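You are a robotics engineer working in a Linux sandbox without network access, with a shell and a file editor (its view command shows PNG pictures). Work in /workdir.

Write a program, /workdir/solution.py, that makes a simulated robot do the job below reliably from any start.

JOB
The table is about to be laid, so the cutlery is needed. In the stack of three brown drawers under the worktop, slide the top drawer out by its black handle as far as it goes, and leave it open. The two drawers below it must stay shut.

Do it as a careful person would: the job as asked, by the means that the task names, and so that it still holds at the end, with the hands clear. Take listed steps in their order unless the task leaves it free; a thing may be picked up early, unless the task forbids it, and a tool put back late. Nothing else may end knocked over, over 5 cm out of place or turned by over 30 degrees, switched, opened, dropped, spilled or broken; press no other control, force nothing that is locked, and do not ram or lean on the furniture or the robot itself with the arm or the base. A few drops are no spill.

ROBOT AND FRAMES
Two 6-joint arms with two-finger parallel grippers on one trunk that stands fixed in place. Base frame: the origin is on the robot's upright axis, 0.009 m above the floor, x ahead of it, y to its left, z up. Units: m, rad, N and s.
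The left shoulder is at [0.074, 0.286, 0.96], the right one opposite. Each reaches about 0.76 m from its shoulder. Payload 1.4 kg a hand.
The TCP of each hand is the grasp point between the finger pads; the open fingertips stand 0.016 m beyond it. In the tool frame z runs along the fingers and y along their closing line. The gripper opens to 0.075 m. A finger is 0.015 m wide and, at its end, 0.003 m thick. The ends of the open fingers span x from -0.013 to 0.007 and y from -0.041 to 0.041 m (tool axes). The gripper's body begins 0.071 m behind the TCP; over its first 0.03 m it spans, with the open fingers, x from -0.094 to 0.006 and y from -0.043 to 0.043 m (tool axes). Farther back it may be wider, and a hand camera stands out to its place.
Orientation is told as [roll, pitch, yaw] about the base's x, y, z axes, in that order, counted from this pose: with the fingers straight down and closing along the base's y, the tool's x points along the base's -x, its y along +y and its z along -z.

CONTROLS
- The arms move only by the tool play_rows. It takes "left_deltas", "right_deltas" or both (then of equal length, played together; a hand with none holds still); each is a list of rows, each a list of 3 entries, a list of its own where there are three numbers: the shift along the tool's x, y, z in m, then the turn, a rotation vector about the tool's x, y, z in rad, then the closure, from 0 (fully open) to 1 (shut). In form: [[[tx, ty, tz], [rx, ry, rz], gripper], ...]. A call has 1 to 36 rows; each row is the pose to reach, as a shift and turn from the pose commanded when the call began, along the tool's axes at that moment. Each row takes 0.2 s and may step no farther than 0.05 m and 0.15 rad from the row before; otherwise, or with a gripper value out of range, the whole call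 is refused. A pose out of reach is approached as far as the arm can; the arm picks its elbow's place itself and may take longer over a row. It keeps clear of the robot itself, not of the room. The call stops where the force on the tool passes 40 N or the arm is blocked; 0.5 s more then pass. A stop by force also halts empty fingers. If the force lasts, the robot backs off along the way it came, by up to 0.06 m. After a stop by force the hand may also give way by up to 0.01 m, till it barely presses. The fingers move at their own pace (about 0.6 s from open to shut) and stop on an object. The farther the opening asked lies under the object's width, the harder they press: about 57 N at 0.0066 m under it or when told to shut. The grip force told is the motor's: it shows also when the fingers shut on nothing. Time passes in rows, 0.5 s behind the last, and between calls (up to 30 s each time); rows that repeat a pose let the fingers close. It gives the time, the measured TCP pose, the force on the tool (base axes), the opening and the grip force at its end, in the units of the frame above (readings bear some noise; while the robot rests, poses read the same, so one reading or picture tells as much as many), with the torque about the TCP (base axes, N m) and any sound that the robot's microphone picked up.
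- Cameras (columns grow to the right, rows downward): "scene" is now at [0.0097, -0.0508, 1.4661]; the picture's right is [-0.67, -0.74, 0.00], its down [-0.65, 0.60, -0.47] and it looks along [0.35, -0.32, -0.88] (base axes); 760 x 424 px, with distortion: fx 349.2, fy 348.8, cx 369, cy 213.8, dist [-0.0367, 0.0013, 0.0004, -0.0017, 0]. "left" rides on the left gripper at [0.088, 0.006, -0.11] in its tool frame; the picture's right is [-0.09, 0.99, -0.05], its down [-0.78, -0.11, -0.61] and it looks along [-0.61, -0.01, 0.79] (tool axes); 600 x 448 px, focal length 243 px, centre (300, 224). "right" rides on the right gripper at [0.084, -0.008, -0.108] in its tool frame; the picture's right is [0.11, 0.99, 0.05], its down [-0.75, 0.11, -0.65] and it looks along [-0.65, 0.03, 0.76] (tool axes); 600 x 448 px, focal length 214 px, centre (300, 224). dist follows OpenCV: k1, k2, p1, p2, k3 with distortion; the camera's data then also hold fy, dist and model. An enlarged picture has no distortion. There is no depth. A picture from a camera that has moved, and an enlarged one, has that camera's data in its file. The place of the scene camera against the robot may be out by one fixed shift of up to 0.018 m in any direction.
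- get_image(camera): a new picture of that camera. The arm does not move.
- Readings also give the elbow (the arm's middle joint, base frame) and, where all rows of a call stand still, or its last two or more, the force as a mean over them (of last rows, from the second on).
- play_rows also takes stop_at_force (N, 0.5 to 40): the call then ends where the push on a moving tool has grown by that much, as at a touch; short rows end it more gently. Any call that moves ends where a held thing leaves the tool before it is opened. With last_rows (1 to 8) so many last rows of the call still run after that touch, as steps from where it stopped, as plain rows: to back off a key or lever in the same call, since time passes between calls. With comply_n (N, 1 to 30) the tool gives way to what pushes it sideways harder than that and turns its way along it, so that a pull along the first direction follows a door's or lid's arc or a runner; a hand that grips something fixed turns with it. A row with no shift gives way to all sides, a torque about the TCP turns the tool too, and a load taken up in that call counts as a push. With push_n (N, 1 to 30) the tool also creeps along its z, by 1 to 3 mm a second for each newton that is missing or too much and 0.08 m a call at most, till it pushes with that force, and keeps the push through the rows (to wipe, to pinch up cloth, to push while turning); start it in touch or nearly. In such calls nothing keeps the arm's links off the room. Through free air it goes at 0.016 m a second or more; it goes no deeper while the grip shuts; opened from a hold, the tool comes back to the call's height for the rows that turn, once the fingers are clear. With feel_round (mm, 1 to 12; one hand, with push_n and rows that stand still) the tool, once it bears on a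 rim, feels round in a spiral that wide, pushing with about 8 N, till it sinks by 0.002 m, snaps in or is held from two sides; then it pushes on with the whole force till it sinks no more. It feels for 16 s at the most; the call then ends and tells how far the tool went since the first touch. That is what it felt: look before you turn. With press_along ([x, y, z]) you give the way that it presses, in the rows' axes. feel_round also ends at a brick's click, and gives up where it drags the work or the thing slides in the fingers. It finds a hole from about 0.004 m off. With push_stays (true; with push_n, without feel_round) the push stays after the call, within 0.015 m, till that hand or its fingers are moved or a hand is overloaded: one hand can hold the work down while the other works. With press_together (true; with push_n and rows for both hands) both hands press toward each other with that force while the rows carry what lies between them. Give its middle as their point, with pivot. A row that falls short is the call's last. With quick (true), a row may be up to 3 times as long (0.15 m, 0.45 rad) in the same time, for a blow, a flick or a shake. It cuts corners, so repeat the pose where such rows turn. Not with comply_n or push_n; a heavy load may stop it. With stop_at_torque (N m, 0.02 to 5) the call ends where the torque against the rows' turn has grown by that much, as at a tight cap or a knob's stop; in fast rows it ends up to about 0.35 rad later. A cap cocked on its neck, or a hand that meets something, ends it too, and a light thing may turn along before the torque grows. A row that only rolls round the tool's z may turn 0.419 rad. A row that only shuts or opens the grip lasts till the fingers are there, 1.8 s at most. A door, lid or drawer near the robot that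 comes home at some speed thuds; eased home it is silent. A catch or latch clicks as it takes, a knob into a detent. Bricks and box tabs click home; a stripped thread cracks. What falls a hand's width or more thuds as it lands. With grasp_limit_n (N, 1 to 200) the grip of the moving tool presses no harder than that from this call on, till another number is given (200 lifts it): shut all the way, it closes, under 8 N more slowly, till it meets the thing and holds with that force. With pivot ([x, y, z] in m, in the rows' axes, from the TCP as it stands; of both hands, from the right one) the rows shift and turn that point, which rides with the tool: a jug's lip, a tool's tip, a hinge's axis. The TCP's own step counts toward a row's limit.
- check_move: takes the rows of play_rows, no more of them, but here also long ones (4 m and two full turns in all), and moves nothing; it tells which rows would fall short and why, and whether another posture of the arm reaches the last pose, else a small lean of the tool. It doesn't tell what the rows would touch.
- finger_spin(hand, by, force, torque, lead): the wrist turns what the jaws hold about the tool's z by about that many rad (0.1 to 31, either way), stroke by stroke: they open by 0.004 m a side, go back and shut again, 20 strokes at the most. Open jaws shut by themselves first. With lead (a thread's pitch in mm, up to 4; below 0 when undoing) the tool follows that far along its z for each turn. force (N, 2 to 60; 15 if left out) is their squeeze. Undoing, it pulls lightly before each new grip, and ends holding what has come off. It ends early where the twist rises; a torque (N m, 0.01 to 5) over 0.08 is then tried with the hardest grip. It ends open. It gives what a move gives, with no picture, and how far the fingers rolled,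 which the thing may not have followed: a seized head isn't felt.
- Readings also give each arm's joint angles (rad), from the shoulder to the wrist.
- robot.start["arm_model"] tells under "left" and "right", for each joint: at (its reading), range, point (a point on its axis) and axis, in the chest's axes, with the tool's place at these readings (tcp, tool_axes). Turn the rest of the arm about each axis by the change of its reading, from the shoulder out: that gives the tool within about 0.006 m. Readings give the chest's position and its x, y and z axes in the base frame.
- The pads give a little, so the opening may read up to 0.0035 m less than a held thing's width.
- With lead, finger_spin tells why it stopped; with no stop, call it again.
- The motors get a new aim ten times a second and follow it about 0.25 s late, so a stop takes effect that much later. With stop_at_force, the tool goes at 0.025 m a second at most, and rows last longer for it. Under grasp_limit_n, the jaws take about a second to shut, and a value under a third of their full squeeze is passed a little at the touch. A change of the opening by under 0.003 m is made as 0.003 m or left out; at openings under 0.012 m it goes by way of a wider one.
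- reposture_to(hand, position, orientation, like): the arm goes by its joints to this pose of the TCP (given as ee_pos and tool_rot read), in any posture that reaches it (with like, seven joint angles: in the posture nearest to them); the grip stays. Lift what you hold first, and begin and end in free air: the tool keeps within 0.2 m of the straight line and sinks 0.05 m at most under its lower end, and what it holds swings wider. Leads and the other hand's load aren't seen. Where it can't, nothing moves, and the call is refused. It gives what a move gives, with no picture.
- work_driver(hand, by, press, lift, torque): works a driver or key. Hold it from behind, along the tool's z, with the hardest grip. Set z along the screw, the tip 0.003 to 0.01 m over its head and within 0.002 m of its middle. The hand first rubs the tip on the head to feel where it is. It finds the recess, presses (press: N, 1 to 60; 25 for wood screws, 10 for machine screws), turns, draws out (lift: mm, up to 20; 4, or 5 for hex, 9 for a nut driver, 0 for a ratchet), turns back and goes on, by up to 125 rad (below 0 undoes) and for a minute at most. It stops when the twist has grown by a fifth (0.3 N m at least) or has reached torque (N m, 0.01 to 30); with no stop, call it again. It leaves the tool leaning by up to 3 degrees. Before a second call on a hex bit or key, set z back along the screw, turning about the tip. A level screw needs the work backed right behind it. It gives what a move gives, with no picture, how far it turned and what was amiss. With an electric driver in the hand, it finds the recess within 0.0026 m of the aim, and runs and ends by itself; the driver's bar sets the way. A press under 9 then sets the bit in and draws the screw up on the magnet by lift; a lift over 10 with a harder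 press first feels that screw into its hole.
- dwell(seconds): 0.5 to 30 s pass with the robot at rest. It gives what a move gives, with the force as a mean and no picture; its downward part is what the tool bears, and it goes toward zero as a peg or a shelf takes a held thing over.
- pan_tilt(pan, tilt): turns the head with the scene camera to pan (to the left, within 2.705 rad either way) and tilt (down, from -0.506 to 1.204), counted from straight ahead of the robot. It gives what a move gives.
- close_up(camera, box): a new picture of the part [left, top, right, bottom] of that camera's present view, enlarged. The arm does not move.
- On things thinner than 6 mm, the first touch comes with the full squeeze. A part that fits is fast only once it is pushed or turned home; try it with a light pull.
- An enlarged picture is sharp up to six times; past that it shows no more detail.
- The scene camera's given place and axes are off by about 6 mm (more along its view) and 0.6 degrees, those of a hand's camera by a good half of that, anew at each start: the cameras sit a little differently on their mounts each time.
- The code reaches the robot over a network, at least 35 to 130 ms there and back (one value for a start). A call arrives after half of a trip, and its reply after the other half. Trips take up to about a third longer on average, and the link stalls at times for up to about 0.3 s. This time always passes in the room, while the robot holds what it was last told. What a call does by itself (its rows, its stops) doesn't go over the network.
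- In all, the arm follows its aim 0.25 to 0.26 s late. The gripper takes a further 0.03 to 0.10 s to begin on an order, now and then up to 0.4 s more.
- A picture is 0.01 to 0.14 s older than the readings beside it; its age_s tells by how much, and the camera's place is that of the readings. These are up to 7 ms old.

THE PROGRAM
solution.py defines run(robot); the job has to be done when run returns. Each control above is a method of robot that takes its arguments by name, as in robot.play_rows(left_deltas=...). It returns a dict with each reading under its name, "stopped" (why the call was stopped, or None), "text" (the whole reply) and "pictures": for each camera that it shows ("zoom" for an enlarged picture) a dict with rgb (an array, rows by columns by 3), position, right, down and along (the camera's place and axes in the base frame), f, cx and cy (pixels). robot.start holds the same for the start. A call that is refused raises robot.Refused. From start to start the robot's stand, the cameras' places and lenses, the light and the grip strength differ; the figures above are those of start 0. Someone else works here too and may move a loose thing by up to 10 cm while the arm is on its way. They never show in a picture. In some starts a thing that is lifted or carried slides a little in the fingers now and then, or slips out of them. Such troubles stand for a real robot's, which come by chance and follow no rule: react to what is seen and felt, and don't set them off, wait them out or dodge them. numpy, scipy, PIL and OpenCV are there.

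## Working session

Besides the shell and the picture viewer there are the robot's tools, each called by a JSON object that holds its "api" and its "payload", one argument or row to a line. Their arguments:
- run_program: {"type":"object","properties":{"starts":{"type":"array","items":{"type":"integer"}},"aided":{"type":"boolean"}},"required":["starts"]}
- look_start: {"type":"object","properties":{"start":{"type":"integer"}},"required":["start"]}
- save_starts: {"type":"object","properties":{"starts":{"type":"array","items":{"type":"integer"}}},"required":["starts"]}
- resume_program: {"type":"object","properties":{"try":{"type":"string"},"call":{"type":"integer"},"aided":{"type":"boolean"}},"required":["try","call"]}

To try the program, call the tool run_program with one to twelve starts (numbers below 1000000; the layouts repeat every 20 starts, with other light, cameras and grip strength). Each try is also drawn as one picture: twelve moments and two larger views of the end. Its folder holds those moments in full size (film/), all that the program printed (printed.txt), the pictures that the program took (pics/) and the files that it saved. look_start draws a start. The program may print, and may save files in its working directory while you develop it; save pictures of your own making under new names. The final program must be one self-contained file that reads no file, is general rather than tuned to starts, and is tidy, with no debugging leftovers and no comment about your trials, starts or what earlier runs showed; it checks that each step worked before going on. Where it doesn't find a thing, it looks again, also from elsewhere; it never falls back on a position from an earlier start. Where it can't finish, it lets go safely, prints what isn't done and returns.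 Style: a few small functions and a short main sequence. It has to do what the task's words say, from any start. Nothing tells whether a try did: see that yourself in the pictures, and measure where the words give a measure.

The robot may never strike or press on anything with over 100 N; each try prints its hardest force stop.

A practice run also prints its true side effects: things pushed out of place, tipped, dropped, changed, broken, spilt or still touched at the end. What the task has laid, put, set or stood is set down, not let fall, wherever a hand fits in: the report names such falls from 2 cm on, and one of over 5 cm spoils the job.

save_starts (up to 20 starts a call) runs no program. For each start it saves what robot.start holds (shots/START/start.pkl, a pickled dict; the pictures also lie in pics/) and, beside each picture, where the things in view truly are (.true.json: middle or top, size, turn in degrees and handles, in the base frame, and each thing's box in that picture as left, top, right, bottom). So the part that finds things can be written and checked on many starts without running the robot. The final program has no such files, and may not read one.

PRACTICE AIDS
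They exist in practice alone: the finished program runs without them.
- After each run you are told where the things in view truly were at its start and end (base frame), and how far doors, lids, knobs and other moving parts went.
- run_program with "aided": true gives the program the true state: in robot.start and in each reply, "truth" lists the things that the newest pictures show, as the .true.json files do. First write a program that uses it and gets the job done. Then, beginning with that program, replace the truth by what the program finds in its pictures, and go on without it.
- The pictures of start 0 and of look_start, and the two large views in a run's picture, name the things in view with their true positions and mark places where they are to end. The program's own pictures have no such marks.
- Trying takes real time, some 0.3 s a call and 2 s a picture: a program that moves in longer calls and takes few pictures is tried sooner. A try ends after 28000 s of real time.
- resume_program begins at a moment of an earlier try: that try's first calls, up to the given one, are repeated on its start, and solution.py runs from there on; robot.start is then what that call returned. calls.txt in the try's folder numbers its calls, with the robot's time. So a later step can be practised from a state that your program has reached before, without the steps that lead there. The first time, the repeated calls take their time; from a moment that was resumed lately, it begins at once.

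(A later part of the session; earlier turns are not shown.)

View /workdir/pics/all0.png

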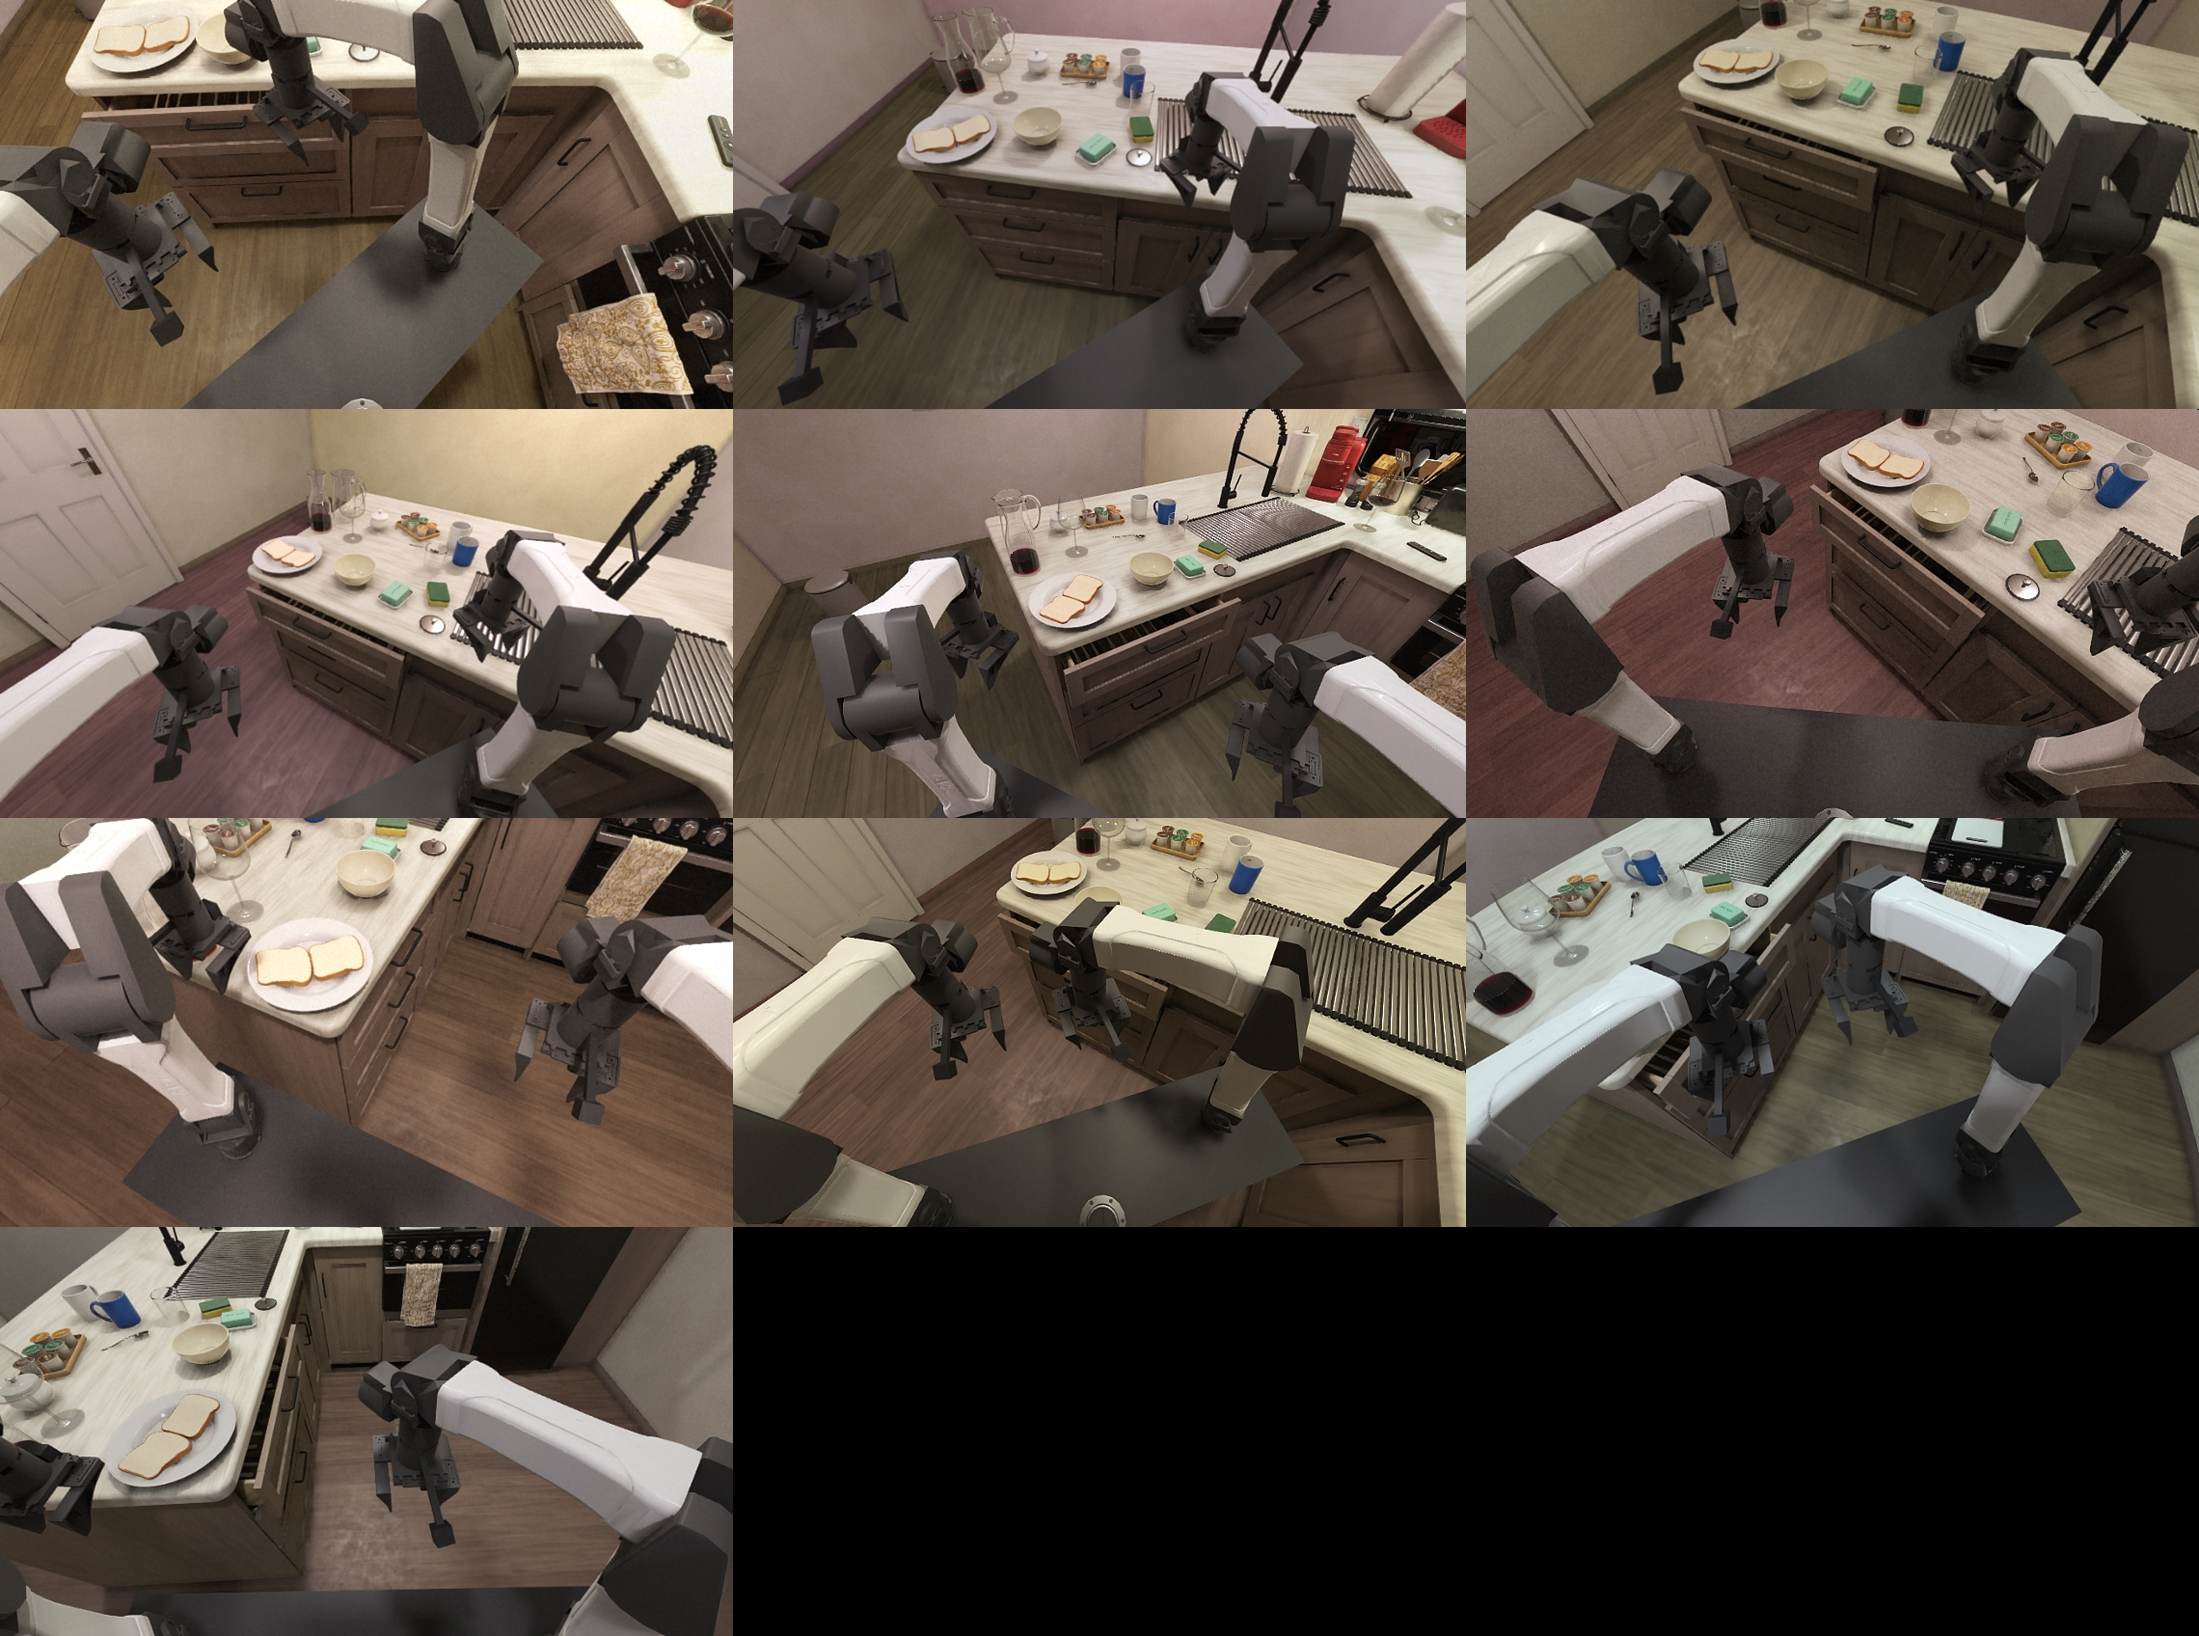

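View /workdir/pics/all1.png

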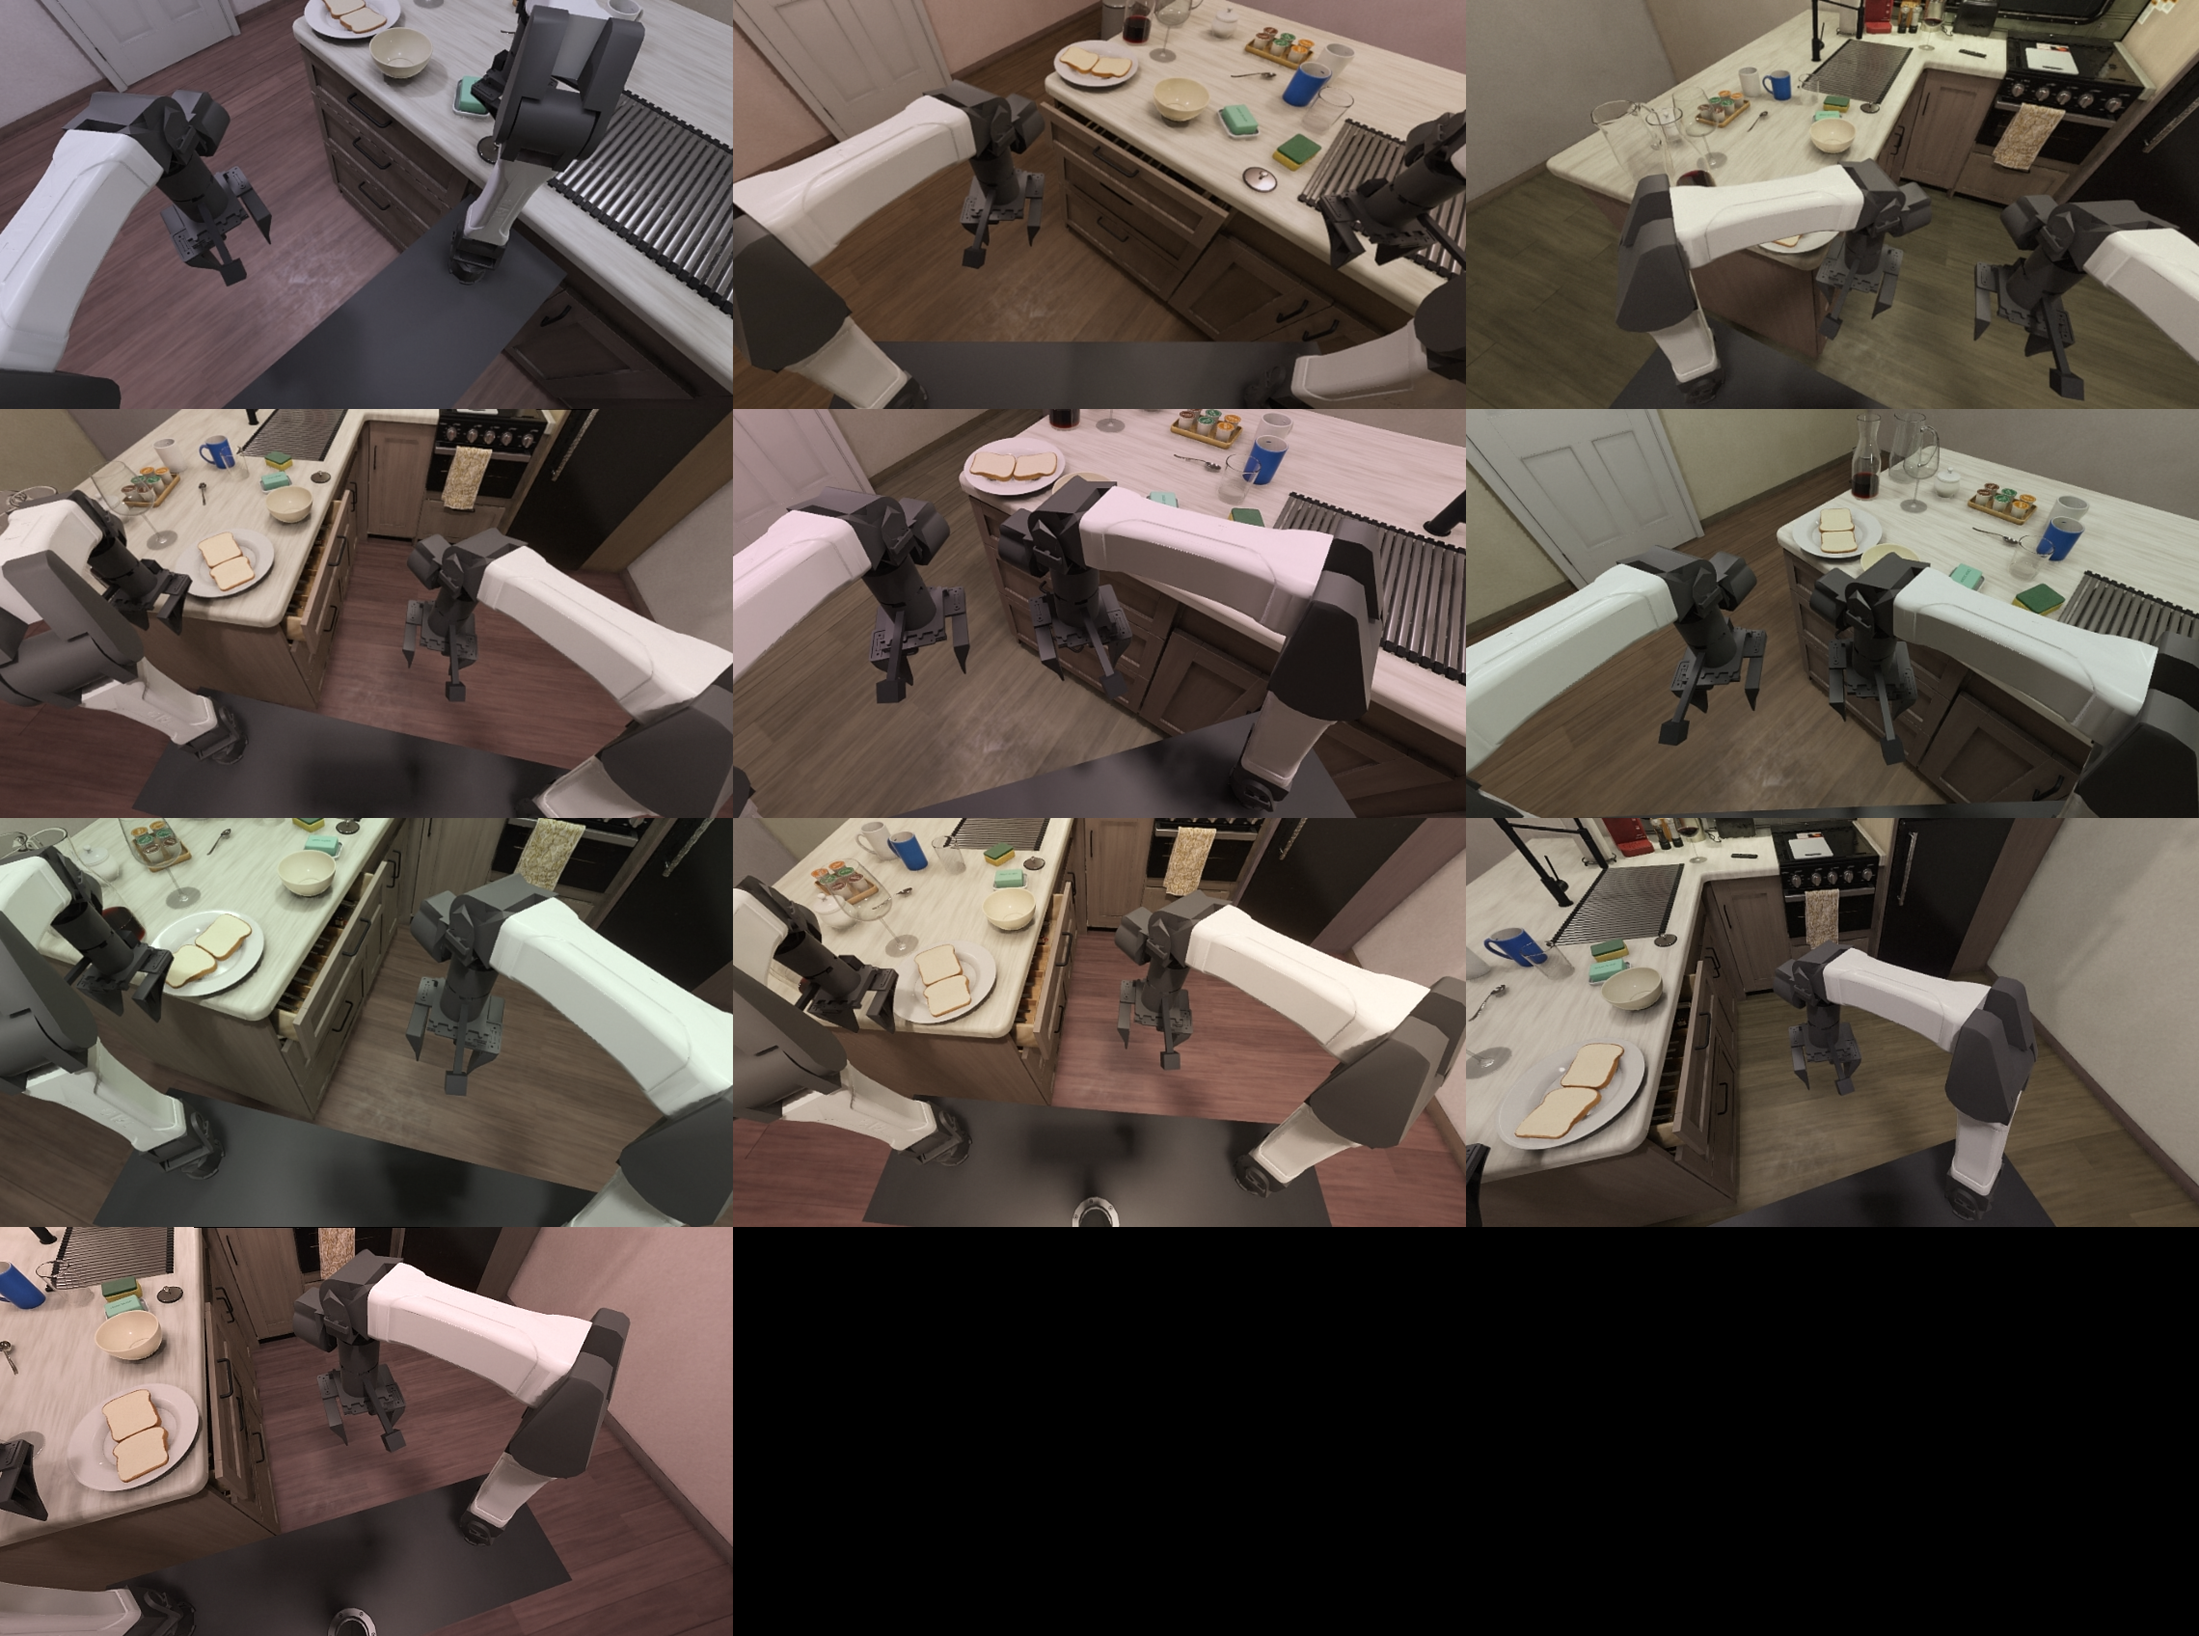

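```bash
mkdir -p /workdir/dev; cd /workdir; cat > solution.py <<'EOF'
import numpy as np
def proj(p, P):
    d = np.array(P) - p['position']
    return p['cx'] + p['f']*d@p['right']/(d@p['along']), p['cy'] + p['f']*d@p['down']/(d@p['along'])
def run(robot):
    s = robot.start
    print([k for k in s], dir(robot))
    t = [x for x in s['truth'] if x['name']=='cutlery drawer'][0]
    print(t)
    h = t['handles'][0]
    r = robot.pan_tilt(pan=float(np.arctan2(h[1],h[0])), tilt=0.85)
    print(r['text'], r['pictures'].keys())
    r = robot.get_image(camera='scene')
    print(r['text'], r.keys())
    p = r['pictures']['scene']
    u,v = proj(p,h)
    r = robot.close_up(camera='scene', box=[int(u-63),int(v-35),int(u+63),int(v+35)])
    print(r['text'], {k:(v if k!='rgb' else v.shape) for k,v in r['pictures']['zoom'].items()})
    r = robot.close_up(camera='scene', box=[int(u-150),int(v-100),int(u+150),int(v+130)])
    print(r['text'], {k:(v if k!='rgb' else v.shape) for k,v in r['pictures']['zoom'].items()})
    r = robot.check_move(left_deltas=[[[0,0,-0.2],[0,0,0],0],[[-0.5,0,-0.2],[0,0,0],0]])
    print(r)
    r = robot.play_rows(left_deltas=[[[0,0,-0.02],[0,0,0],0],[[0,0,-0.04],[0,0,0],0]])
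    print(r['text'], r['pictures'].keys())
EOF
python3 -c "
import pickle,json,numpy as np
for s in [4,6,8,9,12,13,16,17,18,19,10]:
    seen={}
    for c in ['scene','left','right']:
        for x in json.load(open(f'shots/{s}/pics/000_{c}.true.json'))['things']:
            if 'size' in x and np.hypot(x['centre'][0],x['centre'][1])<0.8: seen[x['name']]=(x['centre'][:2],x['foot_top_z'][1])
    print(s,seen)
"
```

```text
4 {'dinner plate': ([0.623, 0.462], 0.926), 'fork': ([0.587, 0.47], 0.73)}
6 {'carafe': ([0.362, 0.634], 1.15), 'dinner plate': ([0.426, 0.368], 0.925), 'wine glass': ([0.512, 0.612], 1.12)}
8 {'dinner plate': ([0.574, 0.359], 0.927)}
9 {'dinner plate': ([0.469, 0.444], 0.945), 'fork': ([0.507, 0.43], 0.748), 'spoon': ([0.569, 0.444], 0.744)}
12 {'dinner plate': ([0.463, 0.321], 0.936)}
13 {'dinner plate': ([0.495, 0.512], 0.931), 'fork': ([0.518, 0.433], 0.735), 'spoon': ([0.579, 0.449], 0.731)}
16 {'dinner plate': ([0.464, 0.487], 0.926), 'fork': ([0.53, 0.398], 0.73), 'spoon': ([0.592, 0.404], 0.725)}
17 {'dinner plate': ([0.439, 0.425], 0.941), 'carafe': ([0.382, 0.685], 1.166), 'fork': ([0.493, 0.349], 0.745), 'spoon': ([0.555, 0.361], 0.741), 'cutlery tray': ([0.58, 0.361], 0.758)}
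18 {'dinner plate': ([0.504, 0.412], 0.929), 'fork': ([0.535, 0.388], 0.733), 'spoon': ([0.598, 0.394], 0.729)}
19 {'carafe': ([0.369, 0.674], 1.159), 'dinner plate': ([0.449, 0.351], 0.934), 'wine glass': ([0.491, 0.605], 1.129), 'fork': ([0.477, 0.378], 0.738), 'spoon': ([0.539, 0.39], 0.734), 'cutlery tray': ([0.564, 0.39], 0.751)}
10 {'sink stopper': ([0.183, -0.516], 0.94), 'dish soap bar': ([0.315, -0.596], 0.948), 'soap dish': ([0.315, -0.596], 0.926), 'cereal bowl': ([0.506, -0.545], 0.98)}
```

{"api": "run_program", "payload": {
  "starts": [1,6],
  "aided": true
}}

```text
start 1: the program ran to its end; ended at 3 s after 6 calls; force stops 0; side effects: drawer top was not taken as far as it goes; picture: runs/002_start1/film.png
truly, at the start (base frame, m): cutlery drawer middle [0.828, -0.219, 0.735], slid to 0.0 (shut 0.0, open 0.39); sink stopper middle [0.519, -0.451, 0.917], turned 114.0 degrees; drying rack link middle [0.541, -0.647, 0.907], turned to -0.0 degrees (shut 0.0, open 85.0); drying rack link middle [0.518, -0.676, 0.907], turned to -0.0 degrees (shut 0.0, open 85.0); drying rack link middle [0.565, -0.618, 0.907], turned to -0.0 degrees (shut 0.0, open 85.0); drying rack link middle [0.494, -0.706, 0.907], turned to -0.0 degrees (shut 0.0, open 85.0); dish soap bar middle [0.605, -0.356, 0.923], turned 111.0 degrees; soap dish middle [0.605, -0.356, 0.91], turned 109.0 degrees; sponge middle [0.612, -0.523, 0.92]; drying rack link middle [0.589, -0.588, 0.907], turned to 0.0 degrees (shut 0.0, open 85.0); drying rack link middle [0.471, -0.735, 0.907], turned to -0.0 degrees (shut 0.0, open 85.0); drying rack link middle [0.447, -0.764, 0.907], turned to 0.0 degrees (shut 0.0, open 85.0); drying rack link middle [0.424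, -0.794, 0.907], turned to 0.0 degrees (shut 0.0, open 85.0); drying rack link middle [0.353, -0.882, 0.907], turned to -0.0 degrees (shut 0.0, open 85.0)
truly, at the end (base frame, m): cutlery drawer middle [0.828, -0.219, 0.735], slid to 0.0 (shut 0.0, open 0.39); sink stopper middle [0.519, -0.451, 0.917], turned 114.0 degrees; drying rack link middle [0.541, -0.647, 0.907], turned to -0.0 degrees (shut 0.0, open 85.0); drying rack link middle [0.518, -0.676, 0.907], turned to -0.0 degrees (shut 0.0, open 85.0); drying rack link middle [0.565, -0.618, 0.907], turned to -0.0 degrees (shut 0.0, open 85.0); drying rack link middle [0.494, -0.706, 0.907], turned to -0.0 degrees (shut 0.0, open 85.0); dish soap bar middle [0.605, -0.356, 0.923], turned 111.0 degrees; soap dish middle [0.605, -0.356, 0.91], turned 109.0 degrees; sponge middle [0.612, -0.523, 0.92]; drying rack link middle [0.589, -0.588, 0.907], turned to 0.0 degrees (shut 0.0, open 85.0); drying rack link middle [0.471, -0.735, 0.907], turned to -0.0 degrees (shut 0.0, open 85.0); drying rack link middle [0.447, -0.764, 0.907], turned to 0.0 degrees (shut 0.0, open 85.0); drying rack link middle [0.424, -0.794, 0.907], turned to 0.0 degrees (shut 0.0, open 85.0); drying rack link middle [0.4, -0.823, 0.907], turned to -0.0 degrees (shut 0.0, open 85.0)
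truly, parts that move: cutlery drawer slides from 0 (shut) to 390 (open) mm: 0 at the start, 0 to 0 on the way, 0 at the end; drying rack link turns from 0 (shut) to 85 (open) degrees: -0 at the start, -0 to -0 on the way, -0 at the end; drying rack link turns from 0 (shut) to 85 (open) degrees: -0 at the start, -0 to -0 on the way, -0 at the end; drying rack link turns from 0 (shut) to 85 (open) degrees: -0 at the start, -0 to -0 on the way, -0 at the end; drying rack link turns from 0 (shut) to 85 (open) degrees: -0 at the start, -0 to -0 on the way, -0 at the end; drying rack link turns from 0 (shut) to 85 (open) degrees: 0 at the start, 0 to 0 on the way, 0 at the end; drying rack link turns from 0 (shut) to 85 (open) degrees: -0 at the start, -0 to -0 on the way, -0 at the end; drying rack link turns from 0 (shut) to 85 (open) degrees: 0 at the start, 0 to 0 on the way, 0 at the end
, 'centre': [0.494, -0.706, 0.907], 'moves': 'turns', 'axis': [0.78, -0.63, 0.0], 'pivot': [0.483, -0.72, 0.907], 'now': -0.0, 'shut_open': [0.0, 85.0]}, {'name': 'dish soap bar', 'centre': [0.605, -0.356, 0.923], 'size': [0.088, 0.06, 0.032], 'yaw': 111.0, 'tilt': 0, 'foot_top_z': [0.907, 0.939]}, {'name': 'soap dish', 'centre': [0.605, -0.356, 0.91], 'size': [0.115, 0.085, 0.014], 'yaw': 109.0, 'tilt': 0, 'foot_top_z': [0.903, 0.917]}, {'name': 'sponge', 'centre': [0.612, -0.523, 0.92], 'corners': [[0.559, -0.53, 0.906], [0.64, -0.569, 0.906], [0.666, -0.515, 0.906], [0.585, -0.476, 0.92]], 'top_z': 0.935}, {'name': 'drying rack link', 'centre': [0.589, -0.588, 0.907], 'moves': 'turns', 'axis': [0.78, -0.63, 0.0], 'pivot': [0.577, -0.603, 0.907], 'now': 0.0, 'shut_open': [0.0, 85.0]}, {'name': 'drying rack link', 'centre': [0.471, -0.735, 0.907], 'moves': 'turns', 'axis': [0.78, -0.63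, 0.0], 'pivot': [0.459, -0.75, 0.907], 'now': -0.0, 'shut_open': [0.0, 85.0]}, {'name': 'drying rack link', 'centre': [0.447, -0.764, 0.907], 'moves': 'turns', 'axis': [0.78, -0.63, 0.0], 'pivot': [0.436, -0.779, 0.907], 'now': 0.0, 'shut_open': [0.0, 85.0]}, {'name': 'drying rack link', 'centre': [0.424, -0.794, 0.907], 'moves': 'turns', 'axis': [0.78, -0.63, 0.0], 'pivot': [0.412, -0.808, 0.907], 'now': 0.0, 'shut_open': [0.0, 85.0]}, {'name': 'drying rack link', 'centre': [0.4, -0.823, 0.907], 'moves': 'turns', 'axis': [0.78, -0.63, 0.0], 'pivot': [0.388, -0.838, 0.907], 'now': -0.0, 'shut_open': [0.0, 85.0]}], 'pictures': {}}
time: 2.6
left_ee_pos: [0.3284, 0.2115, 1.0255]
left_tool_rot: [-0.005, 0.008, -0.002]
left_ft_force: [-1.5, 0.5, -1.2]
left_moment: [0.0, -0.07, -0.06]
left_grip_width: 0.075
left_finger_force: 0.1
left_joint angles: [0.272, 0.225, 0.0, 1.395, 1.531, 1.562, 0.271]
left_elbow: [0.1358, 0.2788, 1.2168]
left hand out of reach, approached as far as the arm can: row 2 (row 2: joint 4 at its end (1 is at the shoulder); short by 0.004 m and 0.0 rad)
right_ee_pos: [0.2748, -0.4502, 0.9864]
right_tool_rot: [-0.01, 0.002, -0.003]
right_ft_force: [0.3, -0.6, 0.6]
right_moment: [0.02, 0.03, -0.01]
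right_grip_width: 0.075
right_finger_force: 0.1
right_joint angles: [-0.52, 0.099, 0.0, 1.695, 1.344, 1.58, -0.517]
right_elbow: [0.1, -0.3231, 1.223]
left joints allow a turn about the tool's z of: [2.443, -1.745]
chest position: [-0.0001, -0.0001, 0.9601]
chest axes: [[1.0, 0.0, 0.0], [0.0, 1.0, 0.0], [0.0, 0.0, 1.0]]
head pan, tilt: [-0.115, 0.852] dict_keys([])

start 6: the program ran to its end; ended at 2 s after 6 calls; force stops 0; side effects: drawer top was not taken as far as it goes; picture: runs/002_start6/film.png
truly, at the start (base frame, m): cutlery drawer middle [0.658, 0.444, 0.732], slid to 0.0 (shut 0.0, open 0.39); slice of bread middle [0.389, 0.413, 0.919]; carafe middle [0.362, 0.634, 1.025], turned -109.0 degrees; dinner plate middle [0.426, 0.368, 0.913], turned -141.0 degrees; slice of bread middle [0.461, 0.324, 0.919]; wine glass middle [0.512, 0.612, 1.01], turned -104.0 degrees; water jug middle [0.421, 0.824, 1.005], turned 10.0 degrees
truly, at the end (base frame, m): cutlery drawer middle [0.658, 0.444, 0.732], slid to 0.0 (shut 0.0, open 0.39); slice of bread middle [0.389, 0.413, 0.919]; carafe middle [0.362, 0.634, 1.025], turned -109.0 degrees; dinner plate middle [0.426, 0.368, 0.913], turned -141.0 degrees; slice of bread middle [0.461, 0.324, 0.919]; wine glass middle [0.512, 0.612, 1.01], turned -104.0 degrees; water jug middle [0.421, 0.824, 1.005], turned 10.0 degrees
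truly, parts that move: cutlery drawer slides from 0 (shut) to 390 (open) mm: 0 at the start, 0 to 0 on the way, 0 at the end
 'down': array([-0.7149, -0.232 , -0.6597]), 'along': array([ 0.6274,  0.2036, -0.7516]), 'f': 639.1, 'cx': 369.0, 'cy': 212.9, 'age_s': 0.05, 'rgb': (422, 760, 3)}
{'stopped': None, 'text': 'left hand would fall short: row 1, 2 (row 1: joint 4 at its end (1 is at the shoulder); short by 0.151 m and 0.0 rad; no clear posture reaches the last pose from here)', 'left hand would fall short': 'row 1, 2 (row 1: joint 4 at its end (1 is at the shoulder); short by 0.151 m and 0.0 rad; no clear posture reaches the last pose from here)', 'truth': [{'name': 'cutlery drawer', 'centre': [0.658, 0.444, 0.732], 'handles': [[0.656, 0.212, 0.82]], 'moves': 'slides', 'axis': [-0.01, -1.0, 0.0], 'now': 0.0, 'shut_open': [0.0, 0.39]}, {'name': 'slice of bread', 'centre': [0.389, 0.413, 0.919], 'corners': [[0.456, 0.406, 0.913], [0.388, 0.48, 0.92], [0.323, 0.425, 0.927], [0.378, 0.347, 0.916]], 'top_z': 0.931}, {'name': 'carafe', 'centre': [0.362, 0.634, 1.025], 'size': [0.098, 0.098, 0.25], 'yaw': -109.0, 'tilt': 0, 'foot_top_z': [0.9, 1.15]}, {'name': 'dinner plate', 'centre': [0.426, 0.368, 0.913], 'size': [0.27, 0.266, 0.025], 'yaw': -141.0, 'tilt': 0, 'foot_top_z': [0.9, 0.925]}, {'name': 'slice of bread', 'centre': [0.461, 0.324, 0.919], 'corners': [[0.526, 0.315, 0.923], [0.461, 0.393, 0.917], [0.394, 0.334, 0.916], [0.453, 0.259, 0.926]], 'top_z': 0.931}, {'name': 'wine glass', 'centre': [0.512, 0.612, 1.01], 'size': [0.109, 0.106, 0.22], 'yaw': -104.0, 'tilt': 0, 'foot_top_z': [0.9, 1.12]}, {'name': 'water jug', 'centre': [0.421, 0.824, 1.005], 'size': [0.175, 0.119, 0.21], 'yaw': 10.0, 'tilt': 0, 'foot_top_z': [0.9, 1.11], 'handles': [[0.5, 0.837, 1.034]]}],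 'pictures': {}}
time: 2.3
left_ee_pos: [0.2529, 0.4744, 1.0234]
left_tool_rot: [0.011, 0.0, 0.005]
left_ft_force: [-3.6, -2.1, -3.9]
left_moment: [0.03, -0.03, 0.0]
left_grip_width: 0.075
left_finger_force: 0.1
left_joint angles: [-0.63, 0.091, 0.0, 1.559, 1.487, 1.58, -0.625]
left_elbow: [0.0951, 0.3259, 1.223]
right_ee_pos: [0.3111, -0.1179, 0.9856]
right_tool_rot: [0.008, 0.0, 0.002]
right_ft_force: [0.3, 0.1, 0.5]
right_moment: [-0.06, 0.02, -0.04]
right_grip_width: 0.075
right_finger_force: 0.1
right_joint angles: [0.55, 0.284, 0.0, 1.478, 1.375, 1.562, 0.548]
right_elbow: [0.1399, -0.251, 1.2131]
left joints allow a turn about the tool's z of: [1.396, -2.793]
chest position: [-0.0001, 0.0001, 0.96]
chest axes: [[1.0, 0.0, 0.0], [0.0, 1.0, 0.0], [0.0, 0.0, 1.0]]
head pan, tilt: [0.314, 0.85] dict_keys([])
```

```bash
cd /workdir; ls -R runs/002_start1; cat runs/002_start1/calls.txt; head -c 1500 runs/002_start1/printed.txt; echo; grep -a "zoom\|'position'" runs/002_start1/printed.txt | cut -c1-600; python3 -c "
from PIL import Image
import glob
fs=sorted(glob.glob('runs/002_start*/pics/*zoom*.png'));print(fs)
ims=[Image.open(f) for f in fs];print([i.size for i in ims])
W=Image.new('RGB',(1520,1000))
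for i,m in enumerate(ims): W.paste(m,((i%2)*760,(i//2)*500))
W.save('pics/z.png')"
```

```text
runs/002_start1:
calls.txt
film
film.png
pics
printed.txt
solution.py

runs/002_start1/film:
00_0s.png
01_0s.png
02_0s.png
03_1s.png
04_1s.png
05_1s.png
06_1s.png
07_1s.png
08_1s.png
09_3s.png
10_3s.png
11_3s.png

runs/002_start1/pics:
000_left.json
000_left.png
000_right.json
000_right.png
000_scene.json
000_scene.png
002_scene.json
002_scene.png
003_zoom.json
003_zoom.png
004_zoom.json
004_zoom.png
1 1.3 s pan_tilt
2 1.4 s get_image
3 1.5 s close_up
4 1.6 s close_up
5 1.6 s check_move
6 2.6 s play_rows
['stopped', 'text', 'time', 'left_ee_pos', 'left_tool_rot', 'left_ft_force', 'left_moment', 'left_grip_width', 'left_finger_force', 'left_joint angles', 'left_elbow', 'right_ee_pos', 'right_tool_rot', 'right_ft_force', 'right_moment', 'right_grip_width', 'right_finger_force', 'right_joint angles', 'right_elbow', 'chest position', 'chest axes', 'head pan, tilt', 'truth', 'pictures', 'arm_model'] ['Refused', '__class__', '__copy__', '__deepcopy__', '__delattr__', '__dict__', '__dir__', '__doc__', '__eq__', '__firstlineno__', '__format__', '__ge__', '__getattr__', '__getattribute__', '__getstate__', '__gt__', '__hash__', '__init__', '__init_subclass__', '__le__', '__lt__', '__module__', '__ne__', '__new__', '__reduce__', '__reduce_ex__', '__repr__', '__setattr__', '__sizeof__', '__static_attributes__', '__str__', '__subclasshook__', '__weakref__', '_answer', '_n', 'start']
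{'name': 'cutlery drawer', 'centre': [0.828, -0.219, 0.735], 'handles': [[0.648, -0.074, 0.823]], 'moves': 'slides', 'axis': [-0.78, 0.63, 0.0], 'now': 0.0, 'shut_open': [0.0, 0.39]}
time: 1.3
left_ee_pos: [0.33, 0.2115, 0.989]
left_tool_rot: [-0.003, 0.014, 0.0]
left_ft_force: [0.3, -0.5, 0.7]
left_moment: [-0.03, -0.03, 0.03]
left_grip_width: 0.075
left_finger_force: 0.0
left_joint angles: [0.271, 0.218, 0.0, 1.55, 1.386, 1.562, 0.271]
left_elbow: [0.134, 0.2791, 1.2179]
right_ee_pos: [0.2749, -0.4501, 0.9863]
right_tool_rot: [-0.01, 0.002, -0.003]
right_ft_force: [0.3, -0.2, -0.1]
right_moment: [-0.06, -0.0
6.00 times; it has an f, cx and cy of its own {'position': array([ 0.0472, -0.0107,  1.4859]), 'right': array([-0.1148, -0.9934,  0.    ]), 'down': array([-0.7472,  0.0864, -0.6589]), 'along': array([ 0.6546, -0.0757, -0.7522]), 'f': 1767.3, 'cx': 397.0, 'cy': 249.9, 'age_s': 0.026, 'rgb': (422, 760, 3)}
1.81 times; it has an f, cx and cy of its own {'position': array([ 0.0472, -0.0107,  1.4859]), 'right': array([-0.1148, -0.9934,  0.    ]), 'down': array([-0.7472,  0.0864, -0.6589]), 'along': array([ 0.6546, -0.0756, -0.7522]), 'f': 532.3, 'cx': 384.7, 'cy': 194.8, 'age_s': 0.029, 'rgb': (422, 760, 3)}
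['runs/002_start1/pics/003_zoom.png', 'runs/002_start1/pics/004_zoom.png', 'runs/002_start6/pics/003_zoom.png', 'runs/002_start6/pics/004_zoom.png']
[(760, 422), (760, 422), (760, 422), (760, 422)]
```

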